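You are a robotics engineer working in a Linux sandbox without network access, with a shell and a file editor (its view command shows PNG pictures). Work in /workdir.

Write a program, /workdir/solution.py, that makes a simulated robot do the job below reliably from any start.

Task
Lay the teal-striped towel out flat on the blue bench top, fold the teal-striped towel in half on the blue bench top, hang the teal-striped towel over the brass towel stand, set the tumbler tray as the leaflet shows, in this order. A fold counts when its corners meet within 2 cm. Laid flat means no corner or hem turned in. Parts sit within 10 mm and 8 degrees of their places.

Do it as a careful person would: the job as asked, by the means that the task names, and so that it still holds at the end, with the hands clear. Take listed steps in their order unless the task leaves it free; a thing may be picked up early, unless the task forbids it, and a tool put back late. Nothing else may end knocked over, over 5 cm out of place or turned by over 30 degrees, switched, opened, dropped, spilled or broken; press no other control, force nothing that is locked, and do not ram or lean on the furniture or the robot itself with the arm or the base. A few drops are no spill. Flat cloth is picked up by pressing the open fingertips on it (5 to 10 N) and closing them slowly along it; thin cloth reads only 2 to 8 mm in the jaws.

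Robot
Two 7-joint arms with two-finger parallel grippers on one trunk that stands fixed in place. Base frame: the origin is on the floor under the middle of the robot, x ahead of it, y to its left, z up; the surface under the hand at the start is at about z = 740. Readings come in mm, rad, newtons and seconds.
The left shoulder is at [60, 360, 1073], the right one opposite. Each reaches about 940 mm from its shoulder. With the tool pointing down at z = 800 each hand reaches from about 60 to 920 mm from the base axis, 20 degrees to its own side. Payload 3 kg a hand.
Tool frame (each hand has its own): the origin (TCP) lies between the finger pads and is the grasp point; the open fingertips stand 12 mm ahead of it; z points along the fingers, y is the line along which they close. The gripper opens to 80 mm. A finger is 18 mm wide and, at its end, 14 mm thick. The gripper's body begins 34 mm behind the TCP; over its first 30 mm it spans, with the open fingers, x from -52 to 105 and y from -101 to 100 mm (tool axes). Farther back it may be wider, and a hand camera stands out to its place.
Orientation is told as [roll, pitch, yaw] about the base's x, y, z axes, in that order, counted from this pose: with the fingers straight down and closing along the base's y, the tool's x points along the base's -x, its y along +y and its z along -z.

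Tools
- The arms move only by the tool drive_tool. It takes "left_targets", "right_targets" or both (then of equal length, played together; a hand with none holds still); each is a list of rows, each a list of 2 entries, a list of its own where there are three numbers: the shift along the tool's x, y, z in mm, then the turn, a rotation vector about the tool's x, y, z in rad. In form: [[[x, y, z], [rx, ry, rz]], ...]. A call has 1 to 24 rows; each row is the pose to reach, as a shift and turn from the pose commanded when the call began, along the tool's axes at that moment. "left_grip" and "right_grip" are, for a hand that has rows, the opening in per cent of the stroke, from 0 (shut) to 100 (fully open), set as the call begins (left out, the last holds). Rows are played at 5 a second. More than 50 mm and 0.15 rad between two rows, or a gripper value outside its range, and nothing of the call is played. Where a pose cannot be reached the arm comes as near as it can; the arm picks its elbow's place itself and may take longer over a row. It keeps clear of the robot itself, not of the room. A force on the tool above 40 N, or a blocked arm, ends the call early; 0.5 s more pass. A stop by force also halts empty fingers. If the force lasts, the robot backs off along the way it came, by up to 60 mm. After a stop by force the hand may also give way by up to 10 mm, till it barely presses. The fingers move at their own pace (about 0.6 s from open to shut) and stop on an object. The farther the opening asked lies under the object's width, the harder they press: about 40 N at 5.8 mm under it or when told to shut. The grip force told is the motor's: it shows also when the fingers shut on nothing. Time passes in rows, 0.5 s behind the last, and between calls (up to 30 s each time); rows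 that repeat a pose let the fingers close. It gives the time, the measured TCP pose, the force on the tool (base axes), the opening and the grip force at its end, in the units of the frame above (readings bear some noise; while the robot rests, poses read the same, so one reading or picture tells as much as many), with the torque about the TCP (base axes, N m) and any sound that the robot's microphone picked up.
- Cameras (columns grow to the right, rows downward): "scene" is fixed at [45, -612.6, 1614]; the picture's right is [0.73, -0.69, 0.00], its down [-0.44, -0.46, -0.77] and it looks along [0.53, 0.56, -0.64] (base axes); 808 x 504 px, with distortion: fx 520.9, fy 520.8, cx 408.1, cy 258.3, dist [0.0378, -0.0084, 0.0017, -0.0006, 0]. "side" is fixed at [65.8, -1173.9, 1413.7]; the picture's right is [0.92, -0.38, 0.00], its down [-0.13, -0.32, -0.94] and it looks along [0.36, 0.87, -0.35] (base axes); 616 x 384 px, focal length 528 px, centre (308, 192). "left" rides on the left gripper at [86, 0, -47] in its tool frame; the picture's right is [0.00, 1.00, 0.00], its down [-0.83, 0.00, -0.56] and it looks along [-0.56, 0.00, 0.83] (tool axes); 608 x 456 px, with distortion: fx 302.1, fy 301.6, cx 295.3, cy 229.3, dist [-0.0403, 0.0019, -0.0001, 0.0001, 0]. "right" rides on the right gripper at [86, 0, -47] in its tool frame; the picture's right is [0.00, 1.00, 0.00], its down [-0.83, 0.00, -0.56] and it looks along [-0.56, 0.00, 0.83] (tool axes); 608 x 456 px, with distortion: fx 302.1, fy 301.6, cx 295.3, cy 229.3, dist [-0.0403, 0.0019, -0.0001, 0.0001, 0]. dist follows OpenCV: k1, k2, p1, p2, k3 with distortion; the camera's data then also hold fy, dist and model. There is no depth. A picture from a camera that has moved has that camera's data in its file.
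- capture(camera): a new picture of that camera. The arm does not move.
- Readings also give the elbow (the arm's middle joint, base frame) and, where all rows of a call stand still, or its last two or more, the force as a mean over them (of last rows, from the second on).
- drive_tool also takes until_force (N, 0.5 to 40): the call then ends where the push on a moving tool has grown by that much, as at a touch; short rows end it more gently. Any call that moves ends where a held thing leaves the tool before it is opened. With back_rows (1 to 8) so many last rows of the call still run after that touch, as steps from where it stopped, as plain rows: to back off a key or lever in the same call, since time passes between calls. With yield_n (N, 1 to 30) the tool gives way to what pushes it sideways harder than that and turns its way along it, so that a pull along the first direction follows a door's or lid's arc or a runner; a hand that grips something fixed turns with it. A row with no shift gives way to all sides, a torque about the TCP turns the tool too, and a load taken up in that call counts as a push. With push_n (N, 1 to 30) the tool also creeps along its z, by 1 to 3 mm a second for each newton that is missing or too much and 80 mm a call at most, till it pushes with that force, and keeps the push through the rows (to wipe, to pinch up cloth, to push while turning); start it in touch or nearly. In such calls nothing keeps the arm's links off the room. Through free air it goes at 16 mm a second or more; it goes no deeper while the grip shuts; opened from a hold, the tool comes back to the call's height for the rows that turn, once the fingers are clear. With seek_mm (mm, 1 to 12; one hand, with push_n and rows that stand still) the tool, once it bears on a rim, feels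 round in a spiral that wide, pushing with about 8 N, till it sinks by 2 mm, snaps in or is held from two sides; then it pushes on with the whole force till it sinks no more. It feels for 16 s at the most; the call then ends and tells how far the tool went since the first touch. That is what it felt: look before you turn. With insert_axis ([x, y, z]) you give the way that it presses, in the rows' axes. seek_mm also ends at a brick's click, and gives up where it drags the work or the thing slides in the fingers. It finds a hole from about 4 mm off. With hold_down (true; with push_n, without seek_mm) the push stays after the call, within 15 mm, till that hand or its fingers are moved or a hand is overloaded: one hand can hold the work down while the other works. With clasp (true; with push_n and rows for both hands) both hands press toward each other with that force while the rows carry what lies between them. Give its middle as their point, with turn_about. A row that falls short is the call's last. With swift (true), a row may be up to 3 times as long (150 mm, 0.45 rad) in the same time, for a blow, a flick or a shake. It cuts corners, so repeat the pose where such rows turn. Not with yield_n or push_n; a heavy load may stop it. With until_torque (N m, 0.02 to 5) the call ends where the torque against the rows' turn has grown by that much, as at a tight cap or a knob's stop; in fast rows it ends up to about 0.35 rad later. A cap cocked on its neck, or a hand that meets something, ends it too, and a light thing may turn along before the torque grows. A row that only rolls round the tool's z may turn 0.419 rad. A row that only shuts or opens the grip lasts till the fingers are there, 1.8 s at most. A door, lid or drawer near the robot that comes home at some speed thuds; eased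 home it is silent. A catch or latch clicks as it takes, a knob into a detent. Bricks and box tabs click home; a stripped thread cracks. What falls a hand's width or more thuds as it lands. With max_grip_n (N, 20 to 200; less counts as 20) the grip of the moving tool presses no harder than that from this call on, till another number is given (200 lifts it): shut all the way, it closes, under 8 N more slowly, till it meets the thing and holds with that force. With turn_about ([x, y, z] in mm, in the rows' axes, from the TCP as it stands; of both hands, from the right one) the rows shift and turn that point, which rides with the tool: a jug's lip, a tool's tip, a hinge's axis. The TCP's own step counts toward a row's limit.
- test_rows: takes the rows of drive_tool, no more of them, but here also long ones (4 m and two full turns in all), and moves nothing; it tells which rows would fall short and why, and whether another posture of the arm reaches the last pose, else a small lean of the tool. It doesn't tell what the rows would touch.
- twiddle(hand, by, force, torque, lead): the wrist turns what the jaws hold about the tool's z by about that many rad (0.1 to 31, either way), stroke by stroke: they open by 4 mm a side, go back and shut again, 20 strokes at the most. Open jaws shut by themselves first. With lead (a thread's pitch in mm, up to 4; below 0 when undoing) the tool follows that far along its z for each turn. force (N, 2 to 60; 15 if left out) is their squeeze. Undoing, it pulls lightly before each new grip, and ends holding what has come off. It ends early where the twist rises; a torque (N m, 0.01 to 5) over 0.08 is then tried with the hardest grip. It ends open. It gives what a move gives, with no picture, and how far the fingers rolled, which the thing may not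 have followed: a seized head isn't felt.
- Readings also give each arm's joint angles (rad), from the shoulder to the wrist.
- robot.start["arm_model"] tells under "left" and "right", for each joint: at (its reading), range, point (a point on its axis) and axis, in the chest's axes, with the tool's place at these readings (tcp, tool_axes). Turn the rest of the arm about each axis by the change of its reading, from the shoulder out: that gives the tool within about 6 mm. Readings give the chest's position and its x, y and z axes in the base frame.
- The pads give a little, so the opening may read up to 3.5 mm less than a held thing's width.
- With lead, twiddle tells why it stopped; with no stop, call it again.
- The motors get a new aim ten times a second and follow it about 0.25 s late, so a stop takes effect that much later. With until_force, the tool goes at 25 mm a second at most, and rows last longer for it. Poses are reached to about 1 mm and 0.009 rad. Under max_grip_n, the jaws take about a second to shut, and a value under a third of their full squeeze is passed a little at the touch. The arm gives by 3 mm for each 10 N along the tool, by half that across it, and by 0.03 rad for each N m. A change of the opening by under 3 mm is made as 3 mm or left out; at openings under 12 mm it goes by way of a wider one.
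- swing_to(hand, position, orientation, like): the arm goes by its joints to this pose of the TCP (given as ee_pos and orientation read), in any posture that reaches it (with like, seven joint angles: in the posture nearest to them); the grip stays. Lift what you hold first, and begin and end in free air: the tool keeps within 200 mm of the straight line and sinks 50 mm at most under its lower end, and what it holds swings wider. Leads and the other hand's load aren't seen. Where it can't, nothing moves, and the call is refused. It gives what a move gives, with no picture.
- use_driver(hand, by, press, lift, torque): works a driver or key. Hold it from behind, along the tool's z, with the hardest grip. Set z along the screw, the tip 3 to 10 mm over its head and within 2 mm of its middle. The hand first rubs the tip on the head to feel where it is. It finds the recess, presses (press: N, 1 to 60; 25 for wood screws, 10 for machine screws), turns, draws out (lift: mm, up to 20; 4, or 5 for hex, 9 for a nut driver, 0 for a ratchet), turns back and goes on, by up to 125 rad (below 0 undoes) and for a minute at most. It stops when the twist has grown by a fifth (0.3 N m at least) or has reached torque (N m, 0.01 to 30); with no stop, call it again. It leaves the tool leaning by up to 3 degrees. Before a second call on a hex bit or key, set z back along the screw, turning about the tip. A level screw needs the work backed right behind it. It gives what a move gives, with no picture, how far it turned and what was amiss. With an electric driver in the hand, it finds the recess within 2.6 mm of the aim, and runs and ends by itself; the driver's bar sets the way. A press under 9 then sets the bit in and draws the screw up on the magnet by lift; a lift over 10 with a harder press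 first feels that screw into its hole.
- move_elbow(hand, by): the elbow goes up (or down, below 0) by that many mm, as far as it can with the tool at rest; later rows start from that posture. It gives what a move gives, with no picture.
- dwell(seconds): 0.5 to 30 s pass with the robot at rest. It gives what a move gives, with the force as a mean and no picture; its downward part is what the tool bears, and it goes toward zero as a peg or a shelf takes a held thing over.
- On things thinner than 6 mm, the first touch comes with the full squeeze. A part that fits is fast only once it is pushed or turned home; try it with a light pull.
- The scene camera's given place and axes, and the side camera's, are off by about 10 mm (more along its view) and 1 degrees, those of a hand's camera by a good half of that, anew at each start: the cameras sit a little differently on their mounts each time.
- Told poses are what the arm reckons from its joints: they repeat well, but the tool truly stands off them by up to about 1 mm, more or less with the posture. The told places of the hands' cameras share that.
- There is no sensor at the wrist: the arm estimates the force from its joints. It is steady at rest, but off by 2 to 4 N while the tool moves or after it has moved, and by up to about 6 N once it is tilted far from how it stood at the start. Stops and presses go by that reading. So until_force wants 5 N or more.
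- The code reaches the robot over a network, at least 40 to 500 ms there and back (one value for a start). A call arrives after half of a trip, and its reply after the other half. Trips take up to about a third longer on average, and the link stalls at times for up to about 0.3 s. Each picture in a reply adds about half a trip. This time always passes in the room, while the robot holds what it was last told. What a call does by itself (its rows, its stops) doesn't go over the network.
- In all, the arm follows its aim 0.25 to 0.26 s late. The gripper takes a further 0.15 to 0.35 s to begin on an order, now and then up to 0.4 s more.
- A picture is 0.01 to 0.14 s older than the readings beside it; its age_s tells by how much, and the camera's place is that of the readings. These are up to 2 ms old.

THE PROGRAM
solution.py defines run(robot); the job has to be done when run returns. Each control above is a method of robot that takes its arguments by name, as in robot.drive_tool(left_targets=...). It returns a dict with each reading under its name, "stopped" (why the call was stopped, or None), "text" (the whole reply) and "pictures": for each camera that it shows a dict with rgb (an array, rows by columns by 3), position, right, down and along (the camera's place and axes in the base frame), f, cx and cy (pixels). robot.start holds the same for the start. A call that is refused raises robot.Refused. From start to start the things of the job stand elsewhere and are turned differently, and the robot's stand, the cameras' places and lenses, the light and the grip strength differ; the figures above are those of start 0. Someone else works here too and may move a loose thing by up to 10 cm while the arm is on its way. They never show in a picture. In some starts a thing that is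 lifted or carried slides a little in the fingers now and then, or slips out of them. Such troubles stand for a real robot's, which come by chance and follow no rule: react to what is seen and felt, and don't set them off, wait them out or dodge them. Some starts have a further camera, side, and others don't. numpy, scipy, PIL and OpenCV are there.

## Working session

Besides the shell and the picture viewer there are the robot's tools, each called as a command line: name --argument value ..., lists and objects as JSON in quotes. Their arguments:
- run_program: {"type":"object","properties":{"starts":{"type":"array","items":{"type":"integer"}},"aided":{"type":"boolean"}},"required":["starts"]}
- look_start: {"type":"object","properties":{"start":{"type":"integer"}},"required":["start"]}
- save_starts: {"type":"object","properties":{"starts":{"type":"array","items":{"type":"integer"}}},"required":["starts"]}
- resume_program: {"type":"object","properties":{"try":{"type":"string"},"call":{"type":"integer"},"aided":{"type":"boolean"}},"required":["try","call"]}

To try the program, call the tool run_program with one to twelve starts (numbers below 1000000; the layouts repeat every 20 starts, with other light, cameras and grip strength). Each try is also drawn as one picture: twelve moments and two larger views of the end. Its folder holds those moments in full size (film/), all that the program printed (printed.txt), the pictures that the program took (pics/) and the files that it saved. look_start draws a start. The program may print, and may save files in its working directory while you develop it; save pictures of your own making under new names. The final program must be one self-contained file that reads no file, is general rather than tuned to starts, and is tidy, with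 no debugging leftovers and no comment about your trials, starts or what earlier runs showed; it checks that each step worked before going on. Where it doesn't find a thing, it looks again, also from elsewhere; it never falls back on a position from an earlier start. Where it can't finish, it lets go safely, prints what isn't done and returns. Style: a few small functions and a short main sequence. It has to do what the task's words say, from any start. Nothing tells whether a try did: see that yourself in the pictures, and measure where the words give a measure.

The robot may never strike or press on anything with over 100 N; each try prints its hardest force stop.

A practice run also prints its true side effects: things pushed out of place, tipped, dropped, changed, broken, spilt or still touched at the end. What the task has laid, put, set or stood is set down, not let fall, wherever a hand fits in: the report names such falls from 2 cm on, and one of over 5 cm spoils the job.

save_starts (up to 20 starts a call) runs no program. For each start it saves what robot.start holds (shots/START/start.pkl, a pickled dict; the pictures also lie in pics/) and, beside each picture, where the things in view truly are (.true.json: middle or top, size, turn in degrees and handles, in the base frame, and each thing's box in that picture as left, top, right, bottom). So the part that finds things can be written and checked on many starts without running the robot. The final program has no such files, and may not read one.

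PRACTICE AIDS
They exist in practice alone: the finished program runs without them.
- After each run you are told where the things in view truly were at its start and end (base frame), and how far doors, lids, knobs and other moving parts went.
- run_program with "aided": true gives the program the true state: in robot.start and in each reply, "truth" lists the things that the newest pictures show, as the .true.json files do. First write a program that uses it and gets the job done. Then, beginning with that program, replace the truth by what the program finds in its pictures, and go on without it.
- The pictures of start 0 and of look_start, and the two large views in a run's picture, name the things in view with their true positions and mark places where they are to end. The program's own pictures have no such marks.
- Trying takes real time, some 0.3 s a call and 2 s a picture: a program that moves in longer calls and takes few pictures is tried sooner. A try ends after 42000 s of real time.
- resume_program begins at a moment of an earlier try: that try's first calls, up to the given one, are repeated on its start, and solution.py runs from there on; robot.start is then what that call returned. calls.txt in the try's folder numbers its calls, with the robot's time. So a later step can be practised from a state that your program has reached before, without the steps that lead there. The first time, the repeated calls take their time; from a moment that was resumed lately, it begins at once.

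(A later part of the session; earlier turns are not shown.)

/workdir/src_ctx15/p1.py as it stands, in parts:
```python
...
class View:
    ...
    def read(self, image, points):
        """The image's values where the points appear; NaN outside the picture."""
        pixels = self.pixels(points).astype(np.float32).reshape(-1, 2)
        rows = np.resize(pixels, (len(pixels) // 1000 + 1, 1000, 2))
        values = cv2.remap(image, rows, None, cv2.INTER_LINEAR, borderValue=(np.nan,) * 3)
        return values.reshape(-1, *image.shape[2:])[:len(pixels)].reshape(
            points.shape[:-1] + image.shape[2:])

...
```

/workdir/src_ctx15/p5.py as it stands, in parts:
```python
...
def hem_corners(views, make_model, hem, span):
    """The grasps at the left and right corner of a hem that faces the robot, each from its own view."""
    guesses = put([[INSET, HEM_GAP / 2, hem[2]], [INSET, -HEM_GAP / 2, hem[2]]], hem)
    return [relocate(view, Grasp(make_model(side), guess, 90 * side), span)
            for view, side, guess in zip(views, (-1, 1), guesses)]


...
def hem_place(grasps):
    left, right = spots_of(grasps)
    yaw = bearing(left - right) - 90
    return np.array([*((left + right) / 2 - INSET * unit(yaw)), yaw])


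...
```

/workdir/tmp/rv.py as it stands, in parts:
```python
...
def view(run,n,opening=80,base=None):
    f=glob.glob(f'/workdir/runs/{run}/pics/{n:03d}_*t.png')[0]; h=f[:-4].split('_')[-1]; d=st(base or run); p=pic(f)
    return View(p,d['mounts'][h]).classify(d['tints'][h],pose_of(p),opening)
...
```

run_program --starts '[1400,1401,1402,1403,1404,1405,1406,1407,1408,1409,1410,1411]'

```text
start 1400: the program ran to its end; ended at 380 s after 266 calls; force stops 0; side effects: none; picture: runs/114_start1400/film.png
truly, at the start (base frame, mm): 
truly, at the end (base frame, mm): teal-striped towel middle [517.0, 411.0, 913.0], its own corners [[664.0, 434.0, 862.0], [376.0, 427.0, 866.0], [369.0, 425.0, 849.0], [662.0, 428.0, 852.0]], 13% lying open; blue bench top top [615.0, 20.0, 740.0], turned -90.0 degrees; tumbler tray middle [405.0, -219.0, 744.0], turned -82.0 degrees; round mat middle [412.0, -266.0, 749.0], turned 117.0 degrees; tooth glass middle [401.0, -171.0, 795.0], turned -114.0 degrees; round mat middle [400.0, -172.0, 749.0], turned 117.0 degrees; tooth glass middle [415.0, -263.0, 795.0], turned -59.0 degrees
The job is done.

start 1401: the program ran to its end; ended at 425 s after 303 calls; force stops 0; side effects: none; picture: runs/114_start1401/film.png
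truly, at the start (base frame, mm): 
truly, at the end (base frame, mm): teal-striped towel middle [607.0, 411.0, 913.0], its own corners [[753.0, 432.0, 860.0], [461.0, 427.0, 865.0], [461.0, 422.0, 852.0], [753.0, 426.0, 850.0]], 14% lying open; blue bench top top [715.0, 20.0, 740.0], turned -90.0 degrees; tumbler tray middle [479.0, -163.0, 744.0], turned 85.0 degrees; round mat middle [474.0, -212.0, 749.0], turned 115.0 degrees; tooth glass middle [483.0, -115.0, 795.0], turned -70.0 degrees; round mat middle [481.0, -118.0, 749.0], turned 115.0 degrees; tooth glass middle [476.0, -209.0, 795.0], turned -67.0 degrees
The job is done.

start 1402: the program ran to its end; ended at 329 s after 233 calls; force stops 0; side effects: none; picture: runs/114_start1402/film.png
truly, at the start (base frame, mm): 
truly, at the end (base frame, mm): teal-striped towel middle [562.0, 360.0, 913.0], its own corners [[701.0, 384.0, 857.0], [410.0, 379.0, 873.0], [412.0, 374.0, 856.0], [703.0, 377.0, 848.0]], 13% lying open; blue bench top top [665.0, -30.0, 740.0], turned -90.0 degrees; tumbler tray middle [426.0, -336.0, 744.0], turned 80.0 degrees; round mat middle [418.0, -382.0, 749.0], turned 115.0 degrees; tooth glass middle [435.0, -288.0, 795.0], turned -56.0 degrees; round mat middle [434.0, -289.0, 749.0], turned -57.0 degrees; tooth glass middle [418.0, -381.0, 795.0], turned -48.0 degrees
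The job is done.

start 1403: the program ran to its end; ended at 494 s after 264 calls; force stops 0; side effects: none; picture: runs/114_start1403/film.png
truly, at the start (base frame, mm): teal-striped towel middle [614.0, 87.0, 760.0], its own corners [[484.0, 23.0, 743.0], [598.0, 62.0, 743.0], [721.0, 75.0, 762.0], [536.0, 245.0, 744.0]], 33% lying open; blue bench top top [815.0, 20.0, 740.0], turned -90.0 degrees; tumbler tray middle [548.0, -314.0, 744.0], turned 85.0 degrees; round mat middle [838.0, -199.0, 784.0], turned -18.0 degrees; tooth glass middle [678.0, -288.0, 783.0], turned -87.0 degrees; round mat middle [824.0, -241.0, 784.0], turned -18.0 degrees; tooth glass middle [719.0, -385.0, 783.0], turned -122.0 degrees
truly, at the end (base frame, mm): teal-striped towel middle [695.0, 410.0, 913.0], its own corners [[839.0, 435.0, 868.0], [545.0, 429.0, 876.0], [552.0, 424.0, 854.0], [844.0, 429.0, 857.0]], 13% lying open; blue bench top top [815.0, 20.0, 740.0], turned -90.0 degrees; tumbler tray middle [548.0, -314.0, 744.0], turned 85.0 degrees; round mat middle [544.0, -360.0, 749.0], turned 118.0 degrees; tooth glass middle [554.0, -267.0, 795.0], turned -102.0 degrees; round mat middle [551.0, -268.0, 749.0], turned 116.0 degrees; tooth glass middle [545.0, -361.0, 795.0], turned -122.0 degrees
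The job is done.

start 1404: the program ran to its end; ended at 357 s after 249 calls; force stops 0; side effects: none; picture: runs/114_start1404/film.png
truly, at the start (base frame, mm): 
truly, at the end (base frame, mm): teal-striped towel middle [559.0, 461.0, 913.0], its own corners [[706.0, 482.0, 868.0], [417.0, 478.0, 862.0], [417.0, 474.0, 843.0], [710.0, 476.0, 855.0]], 13% lying open; blue bench top top [665.0, 70.0, 740.0], turned -90.0 degrees; tumbler tray middle [430.0, -277.0, 744.0], turned 83.0 degrees; round mat middle [424.0, -325.0, 749.0], turned 117.0 degrees; tooth glass middle [437.0, -229.0, 795.0], turned -72.0 degrees; round mat middle [435.0, -231.0, 749.0], turned 117.0 degrees; tooth glass middle [424.0, -321.0, 795.0], turned -118.0 degrees
The job is done.

start 1405: the program ran to its end; ended at 417 s after 294 calls; force stops 0; side effects: none; picture: runs/114_start1405/film.png
truly, at the start (base frame, mm): 
truly, at the end (base frame, mm): teal-striped towel middle [460.0, 261.0, 913.0], its own corners [[604.0, 283.0, 859.0], [314.0, 278.0, 866.0], [313.0, 275.0, 851.0], [606.0, 277.0, 848.0]], 14% lying open; blue bench top top [565.0, -130.0, 740.0], turned -90.0 degrees; tumbler tray middle [319.0, -377.0, 744.0], turned -95.0 degrees; round mat middle [318.0, -426.0, 749.0], turned 131.0 degrees; tooth glass middle [325.0, -330.0, 795.0], turned -65.0 degrees; round mat middle [324.0, -332.0, 749.0], turned 100.0 degrees; tooth glass middle [318.0, -425.0, 795.0], turned -175.0 degrees; coaster rack middle [450.0, -353.0, 757.0], turned -59.0 degrees
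The job is done.

start 1406: the program ran to its end; ended at 496 s after 305 calls; force stops 0; side effects: none; picture: runs/114_start1406/film.png
truly, at the start (base frame, mm): 
truly, at the end (base frame, mm): teal-striped towel middle [467.0, 261.0, 913.0], its own corners [[612.0, 288.0, 858.0], [319.0, 275.0, 859.0], [321.0, 270.0, 847.0], [607.0, 287.0, 849.0]], 13% lying open; blue bench top top [565.0, -130.0, 740.0], turned -90.0 degrees; tumbler tray middle [331.0, -588.0, 744.0], turned 69.0 degrees; round mat middle [314.0, -634.0, 749.0], turned 115.0 degrees; tooth glass middle [350.0, -544.0, 795.0], turned -104.0 degrees; round mat middle [347.0, -544.0, 749.0], turned 117.0 degrees; tooth glass middle [317.0, -631.0, 795.0], turned -72.0 degrees; coaster rack middle [400.0, -347.0, 757.0], turned -107.0 degrees
The job is done.

start 1407: the program ran to its end; ended at 346 s after 255 calls; force stops 0; side effects: none; picture: runs/114_start1407/film.png
truly, at the start (base frame, mm): 
truly, at the end (base frame, mm): teal-striped towel middle [513.0, 360.0, 913.0], its own corners [[655.0, 382.0, 861.0], [364.0, 381.0, 869.0], [366.0, 373.0, 855.0], [659.0, 377.0, 853.0]], 13% lying open; blue bench top top [615.0, -30.0, 740.0], turned -90.0 degrees; tumbler tray middle [391.0, -383.0, 744.0], turned 99.0 degrees; round mat middle [401.0, -430.0, 749.0], turned 116.0 degrees; tooth glass middle [384.0, -334.0, 795.0], turned -96.0 degrees; round mat middle [383.0, -334.0, 749.0], turned -55.0 degrees; tooth glass middle [399.0, -426.0, 795.0], turned -95.0 degrees; coaster rack middle [597.0, -273.0, 757.0], turned -69.0 degrees
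The job is done.

start 1408: the program ran to its end; ended at 449 s after 259 calls; force stops 0; side effects: none; picture: runs/114_start1408/film.png
truly, at the start (base frame, mm): 
truly, at the end (base frame, mm): teal-striped towel middle [463.0, 361.0, 912.0], its own corners [[608.0, 384.0, 857.0], [316.0, 378.0, 859.0], [317.0, 373.0, 848.0], [609.0, 381.0, 848.0]], 13% lying open; blue bench top top [565.0, -30.0, 740.0], turned -90.0 degrees; tumbler tray middle [333.0, -440.0, 744.0], turned -107.0 degrees; round mat middle [320.0, -486.0, 749.0], turned 117.0 degrees; tooth glass middle [347.0, -394.0, 795.0], turned -78.0 degrees; round mat middle [348.0, -397.0, 749.0], turned 101.0 degrees; tooth glass middle [321.0, -484.0, 795.0], turned -102.0 degrees; coaster rack middle [528.0, -285.0, 757.0], turned -121.0 degrees
The job is done.

start 1409: the program ran to its end; ended at 466 s after 271 calls; force stops 0; side effects: none; picture: runs/114_start1409/film.png
truly, at the start (base frame, mm): 
truly, at the end (base frame, mm): teal-striped towel middle [453.0, 461.0, 913.0], its own corners [[602.0, 484.0, 864.0], [314.0, 475.0, 867.0], [310.0, 472.0, 846.0], [602.0, 468.0, 855.0]], 13% lying open; blue bench top top [565.0, 70.0, 740.0], turned -90.0 degrees; tumbler tray middle [302.0, -295.0, 744.0], turned -96.0 degrees; round mat middle [297.0, -344.0, 749.0], turned 117.0 degrees; tooth glass middle [308.0, -246.0, 795.0], turned -70.0 degrees; round mat middle [304.0, -248.0, 749.0], turned -57.0 degrees; tooth glass middle [299.0, -344.0, 795.0], turned -44.0 degrees
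The job is done.

start 1410: the program ran to its end; ended at 433 s after 281 calls; force stops 0; side effects: none; picture: runs/114_start1410/film.png
truly, at the start (base frame, mm): 
truly, at the end (base frame, mm): teal-striped towel middle [465.0, 261.0, 913.0], its own corners [[611.0, 280.0, 857.0], [320.0, 283.0, 863.0], [318.0, 279.0, 849.0], [611.0, 274.0, 849.0]], 14% lying open; blue bench top top [565.0, -130.0, 740.0], turned -90.0 degrees; tumbler tray middle [309.0, -570.0, 744.0], turned 106.0 degrees; round mat middle [324.0, -618.0, 749.0], turned 116.0 degrees; tooth glass middle [298.0, -525.0, 795.0], turned -79.0 degrees; round mat middle [298.0, -527.0, 749.0], turned 116.0 degrees; tooth glass middle [323.0, -612.0, 795.0], turned -47.0 degrees; coaster rack middle [533.0, -372.0, 757.0], turned -83.0 degrees
The job is done.

start 1411: the program ran to its end; ended at 383 s after 254 calls; force stops 0; side effects: none; picture: runs/114_start1411/film.png
truly, at the start (base frame, mm): 
truly, at the end (base frame, mm): teal-striped towel middle [457.0, 461.0, 913.0], its own corners [[606.0, 482.0, 860.0], [312.0, 475.0, 865.0], [311.0, 471.0, 846.0], [605.0, 470.0, 850.0]], 14% lying open; blue bench top top [565.0, 70.0, 740.0], turned -90.0 degrees; tumbler tray middle [305.0, -231.0, 744.0], turned 88.0 degrees; round mat middle [304.0, -278.0, 749.0], turned 116.0 degrees; tooth glass middle [310.0, -181.0, 795.0], turned -86.0 degrees; round mat middle [306.0, -184.0, 749.0], turned 117.0 degrees; tooth glass middle [304.0, -277.0, 795.0], turned -75.0 degrees
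The job is done.
```

```bash
cd /workdir && cat tmp/chk.py && cat tmp/sv.py
```

```text
# chk.py pattern : flat and folded state of runs without a log -> tmp/s.png (flat), tmp/s2.png (fold)
exec(open('/workdir/tmp/rv.py').read())
flat_ims,fold_ims=[],[]
for r in sorted(glob.glob(f'/workdir/runs/{sys.argv[1]}')):
    run=os.path.basename(r); d=st(run)
    fs=[f for f in sorted(glob.glob(r+'/pics/*t.png'),key=lambda f:int(os.path.basename(f).split('_')[0])) if not os.path.basename(f).startswith('000')][8:]
    info=[(int(os.path.basename(f).split('_')[0]),f[:-4].split('_')[-1],pose_of(pic(f))) for f in fs]
    pairs=[i for i in range(len(info)-1) if info[i][1]=='left' and info[i+1][1]=='right' and info[i+1][0]==info[i][0]+1 and abs(info[i][2][2]-860)<12 and abs(info[i+1][2][2]-860)<12]
    i=pairs[-1]
    over=[k for k in range(len(info)) if info[k][1]=='left' and info[k][2][2]>1000 and info[k][2][5]>-40]
    tw=np.array([max(d['front']+190,380),d['places']['stand'][1]-310,0])
    for k in [k for k in over if k<i][::-1]:
        if info[k][2][2]<1115: continue
        v=view(run,info[k][0],0)
        places,fits=map(np.array,zip(*(find_corner(v,corner_model,c,tw) for c in CORNERS)))
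        short=np.linalg.norm(slack(places[:,:2]),axis=2).max()
        blunt=max(bluntness(v,p,side_of(c)) for p,c in zip(places,CORNERS)); break
    im,_=ortho(v,places[:,:2].mean(0),200,310,1.25); cv2.putText(im,'%s %d'%(run[-4:],info[k][0]),(5,18),0,.6,(0,0,255),2); flat_ims.append(im)
    L,R=info[i][2],info[i+1][2]; hem=np.array([*((L[:2]+R[:2])/2-[115,0]),0])
    lower=hem_corners([view(run,info[i][0],4),view(run,info[i+1][0],4)],corner_model,hem,60)
    v=view(run,info[[k for k in over if k>i][0]][0],0)
    upper=hem_corners([v,v],upper_model,hem_place(lower),120)
    err=np.linalg.norm(spots_of(upper)-spots_of(lower),axis=1)
    im,_=ortho(v,put([[110,0,0]],hem_place(lower))[0],160,200,0.8); cv2.putText(im,run[-4:],(5,18),0,.6,(0,0,255),2); fold_ims.append(im)
    print(run,'flat: short %.0f blunt %.0f'%(short,blunt),'folds',len(pairs),'corner gaps',err.round(),(spots_of(upper)-spots_of(lower)).ravel().round())
tile(flat_ims,3); tile(fold_ims,3,'/workdir/tmp/s2.png')
# sv.py run... : rebuild survey.pkl from a run's first eight pictures
exec(open('/workdir/tmp/rv.py').read())
for run in sys.argv[1:]:
    run=os.path.basename(run.rstrip('/'))
    fs=[f for f in sorted(glob.glob(f'/workdir/runs/{run}/pics/*.png')) if not os.path.basename(f).startswith('000')][:8]
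    ps=[pic(f) for f in fs]
    class R: start={}
    class C(Cell):
        i=-1
        def move(s,*a,**k): pass
        def picture(s,h): s.i+=1; return ps[s.i]
        def pose(s,h): return pose_of(ps[s.i])
    c=C(R); survey(c)
    pickle.dump(dict(mounts=c.mounts,tints=c.tints,places=c.places,bodies=c.bodies,front=c.front,towel=c.towel,shapes=c.shapes),open(f'/workdir/runs/{run}/survey.pkl','wb'))
    print(run,c.front,c.places['stand'])
```

```bash
cd /workdir && python3 - <<'E'
s=open('tmp/chk.py').read()
s=s.replace("and info[i+1][0]==info[i][0]+1 and abs(info[i][2][2]-860)<12 and abs(info[i+1][2][2]-860)<12","and info[i+1][0]<=info[i][0]+3 and abs(info[i][2][2]-860)<25 and abs(info[i+1][2][2]-860)<25")
s=s.replace("    i=pairs[-1]\n","    if not pairs: print(run,'no pair'); continue\n    i=pairs[-1]\n")
open('tmp/chk.py','w').write(s)
E
python3 tmp/sv.py runs/114_* >/dev/null && python3 tmp/chk.py '114_*'; for r in runs/114_*; do echo $r $(grep -c dwell $r/calls.txt) $(grep -i -c -E "block|stopped" $r/calls.txt); done
```

```text
114_start1400 flat: short 8 blunt 7 folds 1 corner gaps [ 6. 12.] [ -6.  -0. -12.  -3.]
114_start1401 flat: short 5 blunt 9 folds 1 corner gaps [ 8. 10.] [-7.  2. -9. -4.]
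114_start1402 flat: short 7 blunt 6 folds 1 corner gaps [ 9. 12.] [ -9.  -3. -11.  -4.]
114_start1403 flat: short 6 blunt 6 folds 1 corner gaps [ 7. 14.] [ -7.  -2. -14.  -0.]
114_start1404 flat: short 3 blunt 6 folds 1 corner gaps [ 3. 10.] [-2. -2. -8. -5.]
114_start1405 flat: short 6 blunt 7 folds 1 corner gaps [4. 9.] [-4. -1. -7. -6.]
114_start1406 flat: short 4 blunt 5 folds 1 corner gaps [ 5. 10.] [ -1.   5. -10.  -1.]
114_start1407 flat: short 10 blunt 8 folds 1 corner gaps [ 2. 13.] [ -0.   2. -13.   4.]
114_start1408 flat: short 3 blunt 7 folds 1 corner gaps [ 6. 11.] [ -6.  -2. -11.  -0.]
114_start1409 flat: short 1 blunt 8 folds 1 corner gaps [ 5. 10.] [ -5.  -0. -10.  -1.]
runs/114_start1400 1 0
runs/114_start1401 1 0
runs/114_start1402 0 0
runs/114_start1403 1 0
runs/114_start1404 0 0
runs/114_start1405 1 0
runs/114_start1406 1 0
runs/114_start1407 0 0
runs/114_start1408 0 0
runs/114_start1409 0 0
runs/114_start1410 2 0
runs/114_start1411 0 0Traceback (most recent call last):
  File "/workdir/tmp/chk.py", line 23, in <module>
    upper=hem_corners([v,v],upper_model,hem_place(lower),120)
  File "<string>", line 1327, in hem_corners
  File "<string>", line 844, in relocate
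Setback: the towel is not where it was seen
```

run_program --starts '[1412,1413,1414,1415,1416,1417,1418,1419,1421,1425,1429,1431]'

```text
start 1412: the program ran to its end; ended at 423 s after 308 calls; force stops 0; side effects: none; picture: runs/115_start1412/film.png
truly, at the start (base frame, mm): 
truly, at the end (base frame, mm): teal-striped towel middle [563.0, 461.0, 913.0], its own corners [[705.0, 480.0, 860.0], [413.0, 478.0, 873.0], [417.0, 474.0, 851.0], [709.0, 472.0, 851.0]], 13% lying open; blue bench top top [665.0, 70.0, 740.0], turned -90.0 degrees; tumbler tray middle [406.0, -258.0, 744.0], turned -95.0 degrees; round mat middle [402.0, -306.0, 749.0], turned 115.0 degrees; tooth glass middle [412.0, -208.0, 795.0], turned -112.0 degrees; round mat middle [411.0, -212.0, 749.0], turned 115.0 degrees; tooth glass middle [406.0, -302.0, 795.0], turned -77.0 degrees
The job is done.

start 1413: the program ran to its end; ended at 379 s after 267 calls; force stops 0; side effects: none; picture: runs/115_start1413/film.png
truly, at the start (base frame, mm): 
truly, at the end (base frame, mm): teal-striped towel middle [609.0, 411.0, 913.0], its own corners [[752.0, 433.0, 859.0], [466.0, 427.0, 867.0], [464.0, 423.0, 849.0], [756.0, 428.0, 849.0]], 13% lying open; blue bench top top [715.0, 20.0, 740.0], turned -90.0 degrees; tumbler tray middle [467.0, -296.0, 744.0], turned -125.0 degrees; round mat middle [440.0, -336.0, 749.0], turned 115.0 degrees; tooth glass middle [496.0, -255.0, 795.0], turned -90.0 degrees; round mat middle [495.0, -257.0, 749.0], turned 116.0 degrees; tooth glass middle [444.0, -330.0, 795.0], turned -67.0 degrees
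The job is done.

start 1414: the program ran to its end; ended at 347 s after 261 calls; force stops 0; side effects: none; picture: runs/115_start1414/film.png
truly, at the start (base frame, mm): 
truly, at the end (base frame, mm): teal-striped towel middle [602.0, 411.0, 913.0], its own corners [[749.0, 430.0, 863.0], [457.0, 428.0, 866.0], [459.0, 422.0, 848.0], [752.0, 424.0, 853.0]], 13% lying open; blue bench top top [715.0, 20.0, 740.0], turned -90.0 degrees; tumbler tray middle [455.0, -320.0, 744.0], turned 103.0 degrees; round mat middle [464.0, -367.0, 749.0], turned 116.0 degrees; tooth glass middle [445.0, -273.0, 795.0], turned -80.0 degrees; round mat middle [444.0, -276.0, 749.0], turned 116.0 degrees; tooth glass middle [466.0, -363.0, 795.0], turned -83.0 degrees
The job is done.

start 1415: the program ran to its end; ended at 510 s after 289 calls; force stops 0; side effects: none; picture: runs/115_start1415/film.png
truly, at the start (base frame, mm): 
truly, at the end (base frame, mm): teal-striped towel middle [559.0, 361.0, 913.0], its own corners [[704.0, 381.0, 862.0], [415.0, 381.0, 863.0], [411.0, 377.0, 851.0], [706.0, 373.0, 851.0]], 14% lying open; blue bench top top [665.0, -30.0, 740.0], turned -90.0 degrees; tumbler tray middle [424.0, -278.0, 744.0], turned -78.0 degrees; round mat middle [433.0, -326.0, 749.0], turned 114.0 degrees; tooth glass middle [413.0, -232.0, 795.0], turned -98.0 degrees; round mat middle [413.0, -233.0, 749.0], turned 117.0 degrees; tooth glass middle [433.0, -324.0, 795.0], turned -67.0 degrees; coaster rack middle [625.0, -315.0, 757.0], turned -98.0 degrees
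The job is done.

start 1416: the program ran to its end; ended at 423 s after 274 calls; force stops 0; side effects: none; picture: runs/115_start1416/film.png
truly, at the start (base frame, mm): 
truly, at the end (base frame, mm): teal-striped towel middle [518.0, 411.0, 913.0], its own corners [[656.0, 430.0, 852.0], [364.0, 427.0, 876.0], [365.0, 423.0, 859.0], [657.0, 423.0, 844.0]], 13% lying open; blue bench top top [615.0, 20.0, 740.0], turned -90.0 degrees; tumbler tray middle [382.0, -366.0, 744.0], turned -107.0 degrees; round mat middle [367.0, -411.0, 749.0], turned 114.0 degrees; tooth glass middle [397.0, -322.0, 795.0], turned -61.0 degrees; round mat middle [395.0, -324.0, 749.0], turned 115.0 degrees; tooth glass middle [370.0, -411.0, 795.0], turned -98.0 degrees
The job is done.

start 1417: the program ran to its end; ended at 590 s after 390 calls; force stops 0; side effects: none; picture: runs/115_start1417/film.png
truly, at the start (base frame, mm): 
truly, at the end (base frame, mm): teal-striped towel middle [562.0, 461.0, 913.0], its own corners [[414.0, 481.0, 868.0], [705.0, 489.0, 862.0], [712.0, 484.0, 853.0], [420.0, 475.0, 848.0]], 13% lying open; blue bench top top [665.0, 70.0, 740.0], turned -90.0 degrees; tumbler tray middle [405.0, -243.0, 744.0], turned -111.0 degrees; round mat middle [388.0, -284.0, 749.0], turned -56.0 degrees; tooth glass middle [423.0, -194.0, 795.0], turned -73.0 degrees; round mat middle [423.0, -197.0, 749.0], turned -56.0 degrees; tooth glass middle [391.0, -286.0, 795.0], turned -92.0 degrees
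The job is done.

start 1418: the program ran to its end; ended at 460 s after 273 calls; force stops 0; side effects: none; picture: runs/115_start1418/film.png
truly, at the start (base frame, mm): 
truly, at the end (base frame, mm): teal-striped towel middle [514.0, 411.0, 913.0], its own corners [[658.0, 431.0, 859.0], [367.0, 427.0, 867.0], [368.0, 423.0, 849.0], [661.0, 425.0, 850.0]], 14% lying open; blue bench top top [615.0, 20.0, 740.0], turned -90.0 degrees; tumbler tray middle [386.0, -281.0, 744.0], turned -102.0 degrees; round mat middle [378.0, -330.0, 749.0], turned 114.0 degrees; tooth glass middle [399.0, -236.0, 795.0], turned -52.0 degrees; round mat middle [394.0, -235.0, 749.0], turned -57.0 degrees; tooth glass middle [379.0, -327.0, 795.0], turned -80.0 degrees
The job is done.

start 1419: the program ran to its end; ended at 443 s after 271 calls; force stops 0; side effects: none; picture: runs/115_start1419/film.png
truly, at the start (base frame, mm): 
truly, at the end (base frame, mm): teal-striped towel middle [455.0, 312.0, 912.0], its own corners [[610.0, 330.0, 862.0], [321.0, 328.0, 850.0], [303.0, 324.0, 842.0], [596.0, 325.0, 833.0]], 14% lying open; blue bench top top [565.0, -80.0, 740.0], turned -90.0 degrees; tumbler tray middle [343.0, -443.0, 744.0], turned -85.0 degrees; round mat middle [349.0, -490.0, 749.0], turned 117.0 degrees; tooth glass middle [341.0, -393.0, 795.0], turned -157.0 degrees; round mat middle [339.0, -398.0, 749.0], turned 100.0 degrees; tooth glass middle [348.0, -486.0, 795.0], turned -64.0 degrees; coaster rack middle [486.0, -308.0, 757.0], turned -90.0 degrees
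The job is done.

start 1421: the program ran to its end; ended at 502 s after 318 calls; force stops 0; side effects: none; picture: runs/115_start1421/film.png
truly, at the start (base frame, mm): 
truly, at the end (base frame, mm): teal-striped towel middle [607.0, 411.0, 913.0], its own corners [[460.0, 438.0, 862.0], [751.0, 442.0, 863.0], [749.0, 409.0, 855.0], [465.0, 415.0, 851.0]], 13% lying open; blue bench top top [715.0, 20.0, 740.0], turned -90.0 degrees; tumbler tray middle [479.0, -163.0, 744.0], turned 85.0 degrees; round mat middle [475.0, -211.0, 749.0], turned 114.0 degrees; tooth glass middle [487.0, -114.0, 795.0], turned -70.0 degrees; round mat middle [485.0, -117.0, 749.0], turned 117.0 degrees; tooth glass middle [478.0, -207.0, 795.0], turned -68.0 degrees
The job is done.

start 1425: the program ran to its end; ended at 404 s after 262 calls; force stops 0; side effects: none; picture: runs/115_start1425/film.png
truly, at the start (base frame, mm): 
truly, at the end (base frame, mm): teal-striped towel middle [463.0, 261.0, 913.0], its own corners [[607.0, 281.0, 855.0], [315.0, 279.0, 865.0], [315.0, 275.0, 852.0], [606.0, 275.0, 847.0]], 14% lying open; blue bench top top [565.0, -130.0, 740.0], turned -90.0 degrees; tumbler tray middle [319.0, -377.0, 744.0], turned -95.0 degrees; round mat middle [316.0, -426.0, 749.0], turned 131.0 degrees; tooth glass middle [324.0, -331.0, 795.0], turned -65.0 degrees; round mat middle [324.0, -333.0, 749.0], turned 100.0 degrees; tooth glass middle [317.0, -426.0, 795.0], turned -175.0 degrees; coaster rack middle [450.0, -353.0, 757.0], turned -59.0 degrees
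The job is done.

start 1429: the program ran to its end; ended at 432 s after 306 calls; force stops 0; side effects: none; picture: runs/115_start1429/film.png
truly, at the start (base frame, mm): 
truly, at the end (base frame, mm): teal-striped towel middle [464.0, 461.0, 913.0], its own corners [[607.0, 480.0, 855.0], [314.0, 480.0, 871.0], [316.0, 478.0, 855.0], [606.0, 469.0, 849.0]], 13% lying open; blue bench top top [565.0, 70.0, 740.0], turned -90.0 degrees; tumbler tray middle [301.0, -295.0, 744.0], turned -96.0 degrees; round mat middle [298.0, -344.0, 749.0], turned 117.0 degrees; tooth glass middle [307.0, -248.0, 795.0], turned -71.0 degrees; round mat middle [306.0, -247.0, 749.0], turned -55.0 degrees; tooth glass middle [299.0, -342.0, 795.0], turned -89.0 degrees
The job is done.

start 1431: the program ran to its end; ended at 378 s after 255 calls; force stops 0; side effects: none; picture: runs/115_start1431/film.png
truly, at the start (base frame, mm): 
truly, at the end (base frame, mm): teal-striped towel middle [469.0, 461.0, 913.0], its own corners [[611.0, 480.0, 855.0], [321.0, 473.0, 874.0], [316.0, 470.0, 858.0], [609.0, 475.0, 846.0]], 14% lying open; blue bench top top [565.0, 70.0, 740.0], turned -90.0 degrees; tumbler tray middle [305.0, -231.0, 744.0], turned 88.0 degrees; round mat middle [303.0, -278.0, 749.0], turned 117.0 degrees; tooth glass middle [306.0, -184.0, 795.0], turned -86.0 degrees; round mat middle [306.0, -185.0, 749.0], turned 115.0 degrees; tooth glass middle [302.0, -278.0, 795.0], turned -180.0 degrees
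The job is done.
```

```bash
cd /workdir && python3 - <<'E'
s=open('tmp/chk.py').read()
s=s.replace("    upper=hem_corners([v,v],upper_model,hem_place(lower),120)\n","""    upper=None
    for k2 in [k for k in over if k>i][:4]:
        v=view(run,info[k2][0],0)
        try: upper=hem_corners([v,v],upper_model,hem_place(lower),120); break
        except Setback: print('   no hem in',info[k2][0])
    if upper is None: continue
""")
open('tmp/chk.py','w').write(s)
E
python3 tmp/chk.py '114_start141*'; python3 tmp/sv.py runs/115_* >/dev/null && python3 tmp/chk.py '115_*'; for r in runs/115_*; do echo $r $(grep -c dwell $r/calls.txt); done
```

```text
   no hem in 131
114_start1410 flat: short 2 blunt 5 folds 1 corner gaps [7. 7.] [ 3.  6. -6.  3.]
114_start1411 flat: short 5 blunt 6 folds 1 corner gaps [7. 8.] [-7. -2. -6. -5.]
115_start1412 flat: short 3 blunt 5 folds 2 corner gaps [4. 6.] [-3. -2. -5. -4.]
115_start1413 flat: short 6 blunt 8 folds 1 corner gaps [2. 8.] [-2. -0. -8.  2.]
115_start1414 flat: short 4 blunt 4 folds 1 corner gaps [5. 8.] [-5. -0. -8. -2.]
115_start1415 flat: short 3 blunt 6 folds 1 corner gaps [ 8. 12.] [ -8.  -3. -12.   1.]
115_start1416 flat: short 4 blunt 5 folds 1 corner gaps [ 2. 11.] [ -2.   1. -11.  -1.]
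115_start1417 flat: short 9 blunt 4 folds 1 corner gaps [ 2. 11.] [ -2.  -2. -10.  -4.]
115_start1418 flat: short 3 blunt 7 folds 1 corner gaps [ 3. 10.] [-3. -1. -9. -5.]
115_start1419 flat: short 9 blunt 6 folds 1 corner gaps [7. 9.] [-7.  3. -8. -2.]
115_start1421 flat: short 1 blunt 5 folds 1 corner gaps [ 5. 11.] [ -5.   0. -11.  -2.]
115_start1425 flat: short 4 blunt 7 folds 1 corner gaps [6. 9.] [-5. -3. -9. -3.]
115_start1429 flat: short 1 blunt 6 folds 1 corner gaps [ 9. 10.] [-7. -5. -9. -1.]
115_start1431 flat: short 3 blunt 7 folds 1 corner gaps [ 6. 11.] [ -6.  -0. -11.   2.]
runs/115_start1412 1
runs/115_start1413 0
runs/115_start1414 0
runs/115_start1415 1
runs/115_start1416 0
runs/115_start1417 2
runs/115_start1418 0
runs/115_start1419 1
runs/115_start1421 1
runs/115_start1425 0
runs/115_start1429 1
runs/115_start1431 0
```

View /workdir/runs/115_start1421/film.png

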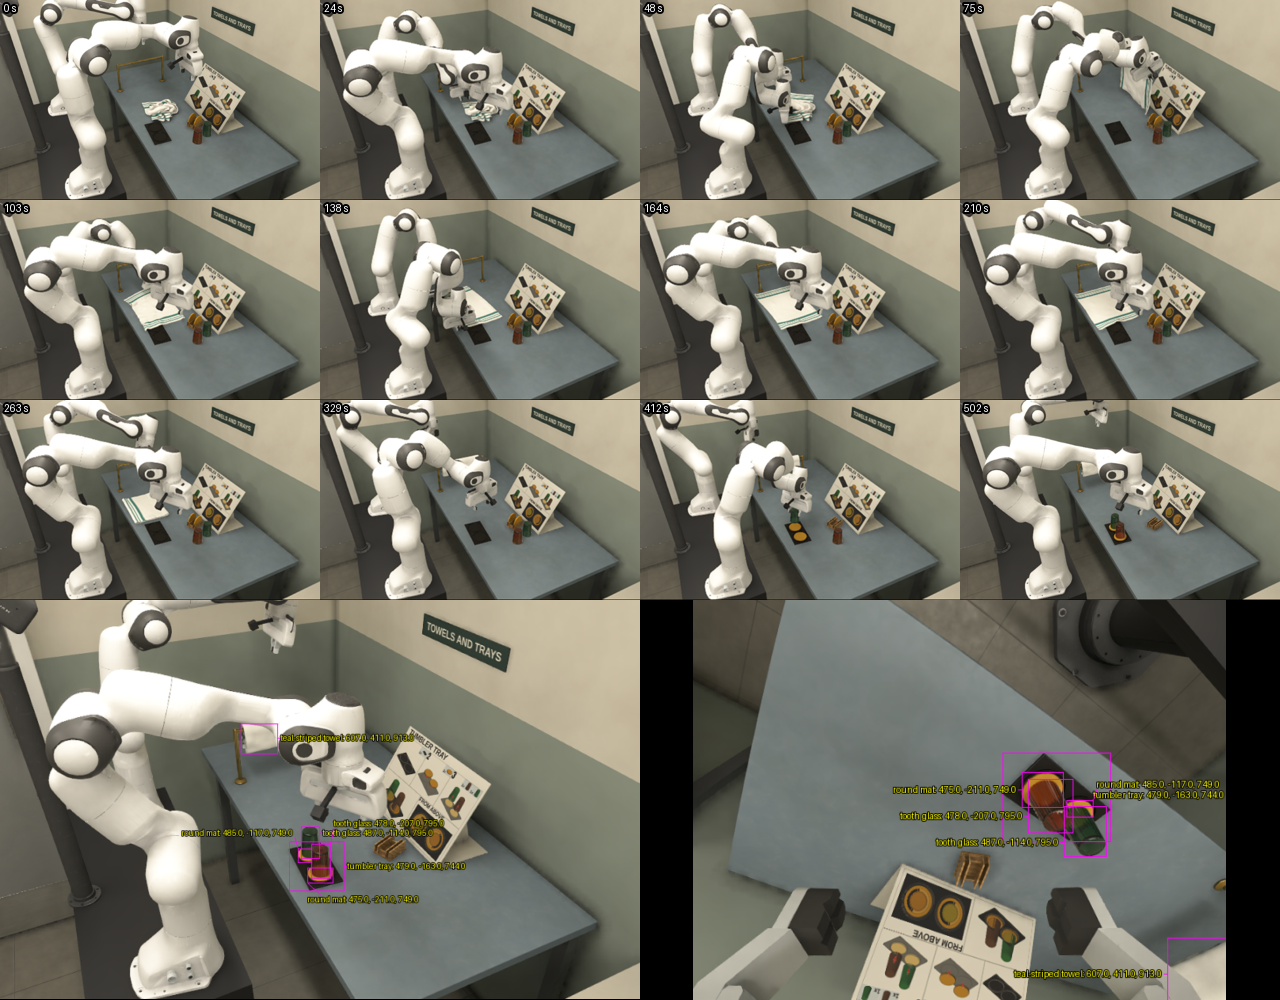

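```bash
cd /workdir && ls runs/115_start1421 runs/115_start1421/film; ls runs/115_start1421/pics | grep png | tail -60 | tr '\n' ' '; cat runs/115_start1421/calls.txt | cut -c1-150 | sed -n 170,260p
```

```text
runs/115_start1421:
calls.txt
film
film.png
pics
printed.txt
solution.py
survey.pkl

runs/115_start1421/film:
00_0s.png
01_24s.png
02_48s.png
03_75s.png
04_103s.png
05_138s.png
06_164s.png
07_210s.png
08_263s.png
09_329s.png
10_412s.png
11_502s.png
000_left.png 000_right.png 000_scene.png 000_side.png 001_left.png 002_right.png 004_left.png 005_right.png 008_left.png 009_right.png 011_left.png 012_right.png 018_left.png 023_left.png 033_right.png 047_right.png 050_right.png 070_left.png 074_left.png 083_right.png 108_left.png 122_left.png 138_left.png 143_left.png 157_left.png 160_left.png 169_right.png 181_left.png 182_right.png 190_left.png 196_left.png 199_left.png 207_right.png 229_left.png 235_right.png 238_right.png 254_right.png 257_right.png 260_right.png 263_right.png 280_right.png 283_right.png 286_right.png 289_right.png 303_right.png 306_right.png 309_right.png 312_right.png 316_right.png 319_right.png 333_right.png 336_right.png 339_right.png 342_right.png 345_right.png 349_right.png 352_right.png 355_right.png 360_left.png 170 274.6 s drive_tool
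171 275.7 s drive_tool
172 277.9 s drive_tool
173 278.1 s test_rows
174 282.1 s drive_tool
175 282.2 s capture
176 283.5 s drive_tool
177 287.0 s drive_tool
178 288.0 s drive_tool
179 290.3 s drive_tool
180 290.5 s test_rows
181 290.6 s test_rows
182 290.8 s test_rows
183 290.9 s test_rows
184 295.6 s drive_tool
185 299.4 s drive_tool
186 303.4 s drive_tool
187 307.7 s drive_tool
188 309.3 s drive_tool
189 311.0 s drive_tool
190 311.2 s test_rows
191 315.4 s drive_tool
192 315.6 s test_rows
193 319.3 s drive_tool
194 322.9 s drive_tool
195 323.1 s capture
196 323.3 s test_rows
197 326.4 s drive_tool
198 326.6 s test_rows
199 329.3 s drive_tool
200 329.4 s capture
201 329.9 s test_rows
202 333.0 s drive_tool
203 333.1 s capture
204 334.2 s drive_tool
205 337.7 s drive_tool
206 340.4 s drive_tool
207 342.3 s drive_tool
208 342.5 s test_rows
209 345.4 s drive_tool
210 346.4 s drive_tool
211 349.0 s drive_tool
212 350.5 s drive_tool
213 352.3 s drive_tool
214 354.0 s drive_tool
215 355.0 s drive_tool
216 355.2 s test_rows
217 359.1 s drive_tool
218 359.2 s capture
219 359.6 s test_rows
220 360.7 s drive_tool
221 360.8 s capture
222 361.2 s test_rows
223 364.3 s drive_tool
224 364.4 s capture
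225 364.7 s test_rows
226 365.8 s drive_tool
227 365.9 s capture
228 367.1 s drive_tool
229 370.6 s drive_tool
230 372.6 s drive_tool
231 374.5 s drive_tool
232 374.7 s test_rows
233 377.6 s drive_tool
234 378.6 s drive_tool
235 381.1 s drive_tool
236 382.6 s drive_tool
237 384.3 s drive_tool
238 385.9 s drive_tool
239 386.9 s drive_tool
240 387.1 s test_rows
241 391.0 s drive_tool
242 391.1 s capture
243 391.5 s test_rows
244 392.6 s drive_tool
245 392.7 s capture
246 393.1 s test_rows
247 395.4 s drive_tool
248 395.5 s capture
249 395.9 s test_rows
250 399.8 s drive_tool
251 399.9 s capture
252 401.2 s drive_tool
253 404.8 s drive_tool
254 407.6 s drive_tool
255 408.9 s drive_tool
256 409.1 s test_rows
257 412.1 s drive_tool
258 413.2 s drive_tool
259 415.7 s drive_tool
260 417.2 s drive_tool
```

```bash
cd /workdir && sed -n 1255,1500p solution.py
```

```text
# ---------------------------------------------------------------- folding it

# The hands' way as they lift the hem: the shares of their shift and turn, least x, z, the share of their lean.
TURN = [(0, 0.1, 400, 850, 0.7), (0.1, 0.3, 430, 910, 0), (0.6, 0.6, 430, 1170, 0), (1, 1, 430, 1235, 0)]
# The hands' way (x from the lower hem, z) as they lay the towel away from the robot and fold it back.
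FOLD = [(-45, 1235), (-40, 1212), (50, 1186), (100, 1146), (280, 980)]
FOLD_BACK = [(215, 930), (115, 860)]
FOLD_END = [(56, 800), (32, 774)]
OVERLAP = np.array([-4, -1, -1.4])         # the upper layer has the longer way round the rail
GIVE_WAY = np.array([6, 20, 45, -18, 0, 0])  # the left hand leans out of the right arm's way


def find_hem(cell):
    """The grasps at the two corners of the flat towel's right hem."""
    guess = put([[0, -160, 0]], cell.towel)[0]
    view = overview(cell, guess, 420)
    near, far = (find_corner(view, corner_model, corner, guess, 200) for corner in (NEAR_RIGHT, FAR_RIGHT))
    if min(near.score, far.score) < 0.45 or abs(apart(near.place, far.place) - HEM_GAP) > 45:
        raise Setback("the towel's hem was not found")
    yaw = bearing(far.place - near.place)
    cell.towel = np.array([*(near.place + far.place)[:2] / 2 + (HALF_TOWEL[1] - INSET) * unit(yaw + 90), yaw])
    return Grasp(corner_model(-1), near.place, -90, drag=16), Grasp(corner_model(1), far.place, 90)


def hem_shift(cell, near, far):
    """The least slide of the towel that gives both hands room at its hem; None if it needs none."""
    def room(shift):
        left = approach("left", near.place + shift, near.turn)
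        right = approach("right", far.place + shift, far.turn, 10)
        return min(cell.clearance("left", [*left, left[-1] + GIVE_WAY], near.opening),
                   cell.clearance("right", right, far.opening))
    back = np.linspace(0, np.clip(near.place[0] - cell.front - 15, 0, 120), 9)
    shifts = lattice(-back, range(0, 221, 20), [0])
    rooms = np.array([room(shift) for shift in shifts])
    best = np.argmax(np.minimum(rooms, 25) - 0.02 * np.linalg.norm(shifts, axis=1))
    return shifts[best, :2] if rooms[0] < min(12, rooms[best] - 5) else None


def turn_path(cell, place):
    """Lift the towel by its hem and turn it until the hem faces the robot."""
    start, end = held(cell)[0], np.array([*put([[FOLD[0][0], 0, 0]], place)[0, :2], place[2]])
    leans = cell.poses()[:, 3:5]
    waypoints = []
    for moved, turned, least_x, z, lean in TURN:
        middle = start + (end - start) * [moved, moved, turned]
        middle[0] = max(middle[0], least_x)
        waypoints.append(both(middle, 0, z, HEM_GAP - 12, *leans * lean))
    return waypoints + fold_path(place)[:1]


def fold_path(place, steps=FOLD):
    return [both(place, along, z, HEM_GAP - 5) for along, z in steps]


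def plan_fold(cell):
    """The place for the middle of the lower hem, with room to pinch the crease later."""
    def path(place):
        return fold_path(place, FOLD + FOLD_BACK + [(10, BENCH + 30), (220, BENCH + 20)])
    places = lattice(max(cell.front + 30, 280) + np.arange(0, 81, 20),
                     cell.places["stand"][1] - np.array([295, 275, 315, 335]), [0])
    return choose(places, lambda place: path_room(cell, path(place), 66),
                  lambda place: cell.reaches(split(turn_path(cell, place) + fold_path(place))), "fold the towel")


def hem_corners(views, make_model, hem, span):
    """The grasps at the left and right corner of a hem that faces the robot, each from its own view."""
    guesses = put([[INSET, HEM_GAP / 2, hem[2]], [INSET, -HEM_GAP / 2, hem[2]]], hem)
    return [relocate(view, Grasp(make_model(side), guess, 90 * side), span)
            for view, side, guess in zip(views, (-1, 1), guesses)]


def spots_of(grasps):
    return np.array([grasp.place[:2] for grasp in grasps])


def hem_place(grasps):
    left, right = spots_of(grasps)
    yaw = bearing(left - right) - 90
    return np.array([*((left + right) / 2 - INSET * unit(yaw)), yaw])


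def lay_lower_half(cell):
    """Lay the lower half of the held towel down, anew if its hem is not straight; gives its corners."""
    for _ in range(3):
        hem = plan_fold(cell)
        carry(cell, turn_path(cell, hem), hold=4)
        carry(cell, fold_path(hem), step=42)
        cell.raise_elbow("left")
        carry(cell, fold_path(hem, FOLD_BACK), step=20)
        views = [cell.look(hand) for hand in HANDS]
        with suppress(Setback):
            lower = hem_corners(views, corner_model, hem, 60)
            blunt = [bluntness(view, grasp.place, side) for view, grasp, side in zip(views, lower, (-1, 1))]
            gap = np.linalg.norm(np.subtract(*spots_of(lower)))
            if max(blunt) < BLUNT and abs(gap - HEM_GAP) < 15:
                return lower
    raise Setback("a corner of the hem stays turned in")


def fold_over(cell):
    """Fold the held hem onto the other, whose corners are noted before they get covered."""
    cell.lower_corners = None
    lower = lay_lower_half(cell)
    cell.towel = hem_place(lower)
    carry(cell, fold_path(cell.towel + OVERLAP, FOLD_END), step=15)
    cell.lower_corners = spots_of(lower)
    release(cell, -unit(cell.towel[2]))


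def upper_corners(cell):
    """A view of the folded towel, and the grasps at its two upper corners."""
    view = overview(cell, put([[100, 0, 0]], cell.towel)[0], 380 + 40 * (cell.setbacks % 3))
    return view, hem_corners([view, view], upper_model, cell.towel, 120)


def refold(cell, upper):
    for hand, grasp in zip(HANDS, upper):
        pinch(cell, hand, grasp._replace(model=corner_model(-SIDE[hand])))
    fold_over(cell)


def check_fold(cell):
    """Tells whether the corners of the fold meet; if not, folds it anew."""
    upper = upper_corners(cell)[1]
    if np.linalg.norm(spots_of(upper) - cell.lower_corners, axis=1).max() < 15:
        return True
    return refold(cell, upper)


def fold_step(cell):
    """Tells whether the towel lies folded hem to hem; if not, does the next thing toward that."""
    if cell.lower_corners is not None:
        return check_fold(cell)
    near, far = find_hem(cell)
    shift = hem_shift(cell, near, far)
    if shift is not None:
        spot = put([[0, -110, 0]], cell.towel)[0, :2]
        cell.towel = cell.towel + [*shift, 0]
        return slide(cell, "left", [(spot, spot + shift)], 70)
    pinch(cell, "left", near, (0, 10))
    cell.move({"left": [cell.pose("left") + GIVE_WAY]})
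    cell.raise_elbow("left")
    pinch(cell, "right", far, (10, 0, 20))
    return fold_over(cell)


# ---------------------------------------------------------------- hanging it

# The cloth's way over the rail: how far on its near side (-y), z, the turn against the rail and
# the share of the left hand's lean.
DRAPE = [(140, 1180, 0, 0), (-36, 1180, 5, 0), (-36, 1090, 5, 0), (-16, 1018, 0, 0.15),
         (20, 1006, 0, 0.4), (48, 976, 0, 0.75), (54, 938, 0, 1)]


def drape_path(cell, gap, lean, roll):
    """Poses in which the cloth leaves both hands' fingertips along one line. At a far stand
    the hands lean away from the robot, for reach."""
    stand = cell.places["stand"]
    far = ramp(stand[0], 560, 710)
    waypoints = []
    for aside, z, turn, share in DRAPE:
        place = put([[-15 * far, -aside, stand[2] - 90 + turn]], stand)[0]
        poses = both(place, 0, z, gap, (-lean * share, far * (20 - 10 * share)), (roll, 0))
        poses[1, 5] -= 20 * far
        waypoints.append(np.array([backed_off(pose, 20) for pose in poses]))
    return waypoints


def hang_path(cell, lean, roll):
    """Lift the towel by its crease, turn it along the rail, drape it and draw back."""
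    start, gap = held(cell)
    drape = drape_path(cell, gap - 4, lean, roll)
    lift = both(start, -30, 950, gap - 2)
    end = np.array([*drape[0][:, :2].mean(0), -90])
    turn = [both(start + (end - start) * [1, moved, turned], -20, z, gap - 4, *drape[0][:, 3:5] * turned)
            for moved, turned, z in ((0.2, 0.3, 1100), (0.5, 0.65, 1170))]
    return [lift] + turn + drape + [np.array([backed_off(pose, 70) for pose in drape[-1]])]


def lift_to_rail(cell):
    """Bring the held towel beside the rail, the right hand leaning no more than its reach calls
    for; gives the rest of the way."""
    rolls = (32, 45, 60, 75) if apart(cell.places["stand"], SHOULDER["right"]) < 985 else (75,)
    first = 0
    for path in [hang_path(cell, lean, roll) for roll in rolls for lean in (32, 42, 24)]:
        if cell.reaches(split(path[first:])):
            with suppress(OutOfReach):
                carry(cell, path[first:4], least=5, hold=3)
                return path[4:]
            first = 3
    raise OutOfReach("there is no room to hang the towel")


def hangs(cell):
    """Whether the towel covers the rail and none of it lies on the bench beside the stand."""
    stand = cell.places["stand"]
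    view = overview(cell, stand, 560)
    on = lattice(range(-100, 101, 20), (-5, 0, 5), [RAIL + 10])
    off = lattice(range(-120, 121, 20), (-130, -90, 90), [CLOTH])
    return score([view], [("cloth", on, off)], stand) > 0.7


def crease_ends(view, hem):
    """The grasps at the left and right end of the crease; None if it is so crumpled that the
    towel would hang out of balance."""
    along = TOWEL_LENGTH / 2 - CREASE_INSET
    guesses = put([[along, side * HEM_GAP / 2, hem[2] + 180] for side in (1, -1)], hem)
    ends = [relocate(view, Grasp(crease_model(side), guess, 90 * side, 66, 26, 6.5), 60)
            for side, guess in zip((1, -1), guesses)]
    return ends if min((spots_of(ends) - hem[:2]) @ unit(hem[2])) > along - 18 else None


def hang_step(cell):
    """Take the folded towel by its crease, drape it over the rail and tell whether it hangs there."""
    view, upper = upper_corners(cell)
    cell.towel = hem_place(upper)
    ends = crease_ends(view, cell.towel)
    if not ends:
        refold(cell, upper)
        return persist(cell, fold_step, setbacks=3)
    for hand, grasp in zip(HANDS, ends):
        pinch(cell, hand, grasp)
    over, *drape, back = lift_to_rail(cell)
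    carry(cell, [over], step=20, least=5, hold=4)
    carry(cell, drape, step=20)
    cell.move(split(drape[-1:]), 40, hold=4)
    cell.pinching.clear()
    cell.move(split([back]), step=15)
    return hangs(cell)


# ------------------------------------------------------------ setting the tray

HOVER = BENCH + 180                        # the hand looks at a thing from this height
MAT_REACH, MAT_LEAN = 72, 43               # from the fingers to a held mat's lower edge; its lean
GLASS_GRIP = 63                            # the grip's distance from a glass's mouth
YAWS = sorted(range(-60, 151, 15), key=lambda yaw: abs(yaw - 30))


def glance(cell, xy, distance, yaw):
    """The right camera's slanted view of a spot, if possible along a yaw."""
    ways = [[viewpoint(xy, distance + extra, other, 25, 10)]
            for extra in (0, 120) for other in sorted(YAWS, key=lambda other: abs(other - yaw))]
    cell.go("right", ways, 80, "look at the bench", enough=25)
    return cell.look("right")
```

```bash
cd /workdir && cat tmp/pp.py; python3 tmp/pp.py 1 2 115_start1421:199,229,360,196; ls tmp/*.png | head
```

```text
import cv2,glob,sys,numpy as np
# pp.py scale cols run:n,n,n run:n
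sc,cols=float(sys.argv[1]),int(sys.argv[2]); ims=[]
for a in sys.argv[3:]:
    r,ns=a.split(':')
    for n in ns.split(','):
        f=glob.glob(f'/workdir/runs/{r}/pics/{int(n):03d}_*.png')[0]; im=cv2.resize(cv2.imread(f),(608,456)); cv2.putText(im,r[-3:]+':'+n,(5,22),0,.7,(0,0,255),2); ims.append(im)
while len(ims)%cols: ims.append(ims[0]*0)
cv2.imwrite('/workdir/tmp/s.png',cv2.resize(np.vstack([np.hstack(ims[i:i+cols]) for i in range(0,len(ims),cols)]),None,fx=sc,fy=sc,interpolation=cv2.INTER_AREA))
tmp/a.png
tmp/b.png
tmp/m0.png
tmp/m1.png
tmp/m2.png
tmp/m3.png
tmp/m4.png
tmp/o.png
tmp/s.png
tmp/s2.png
```

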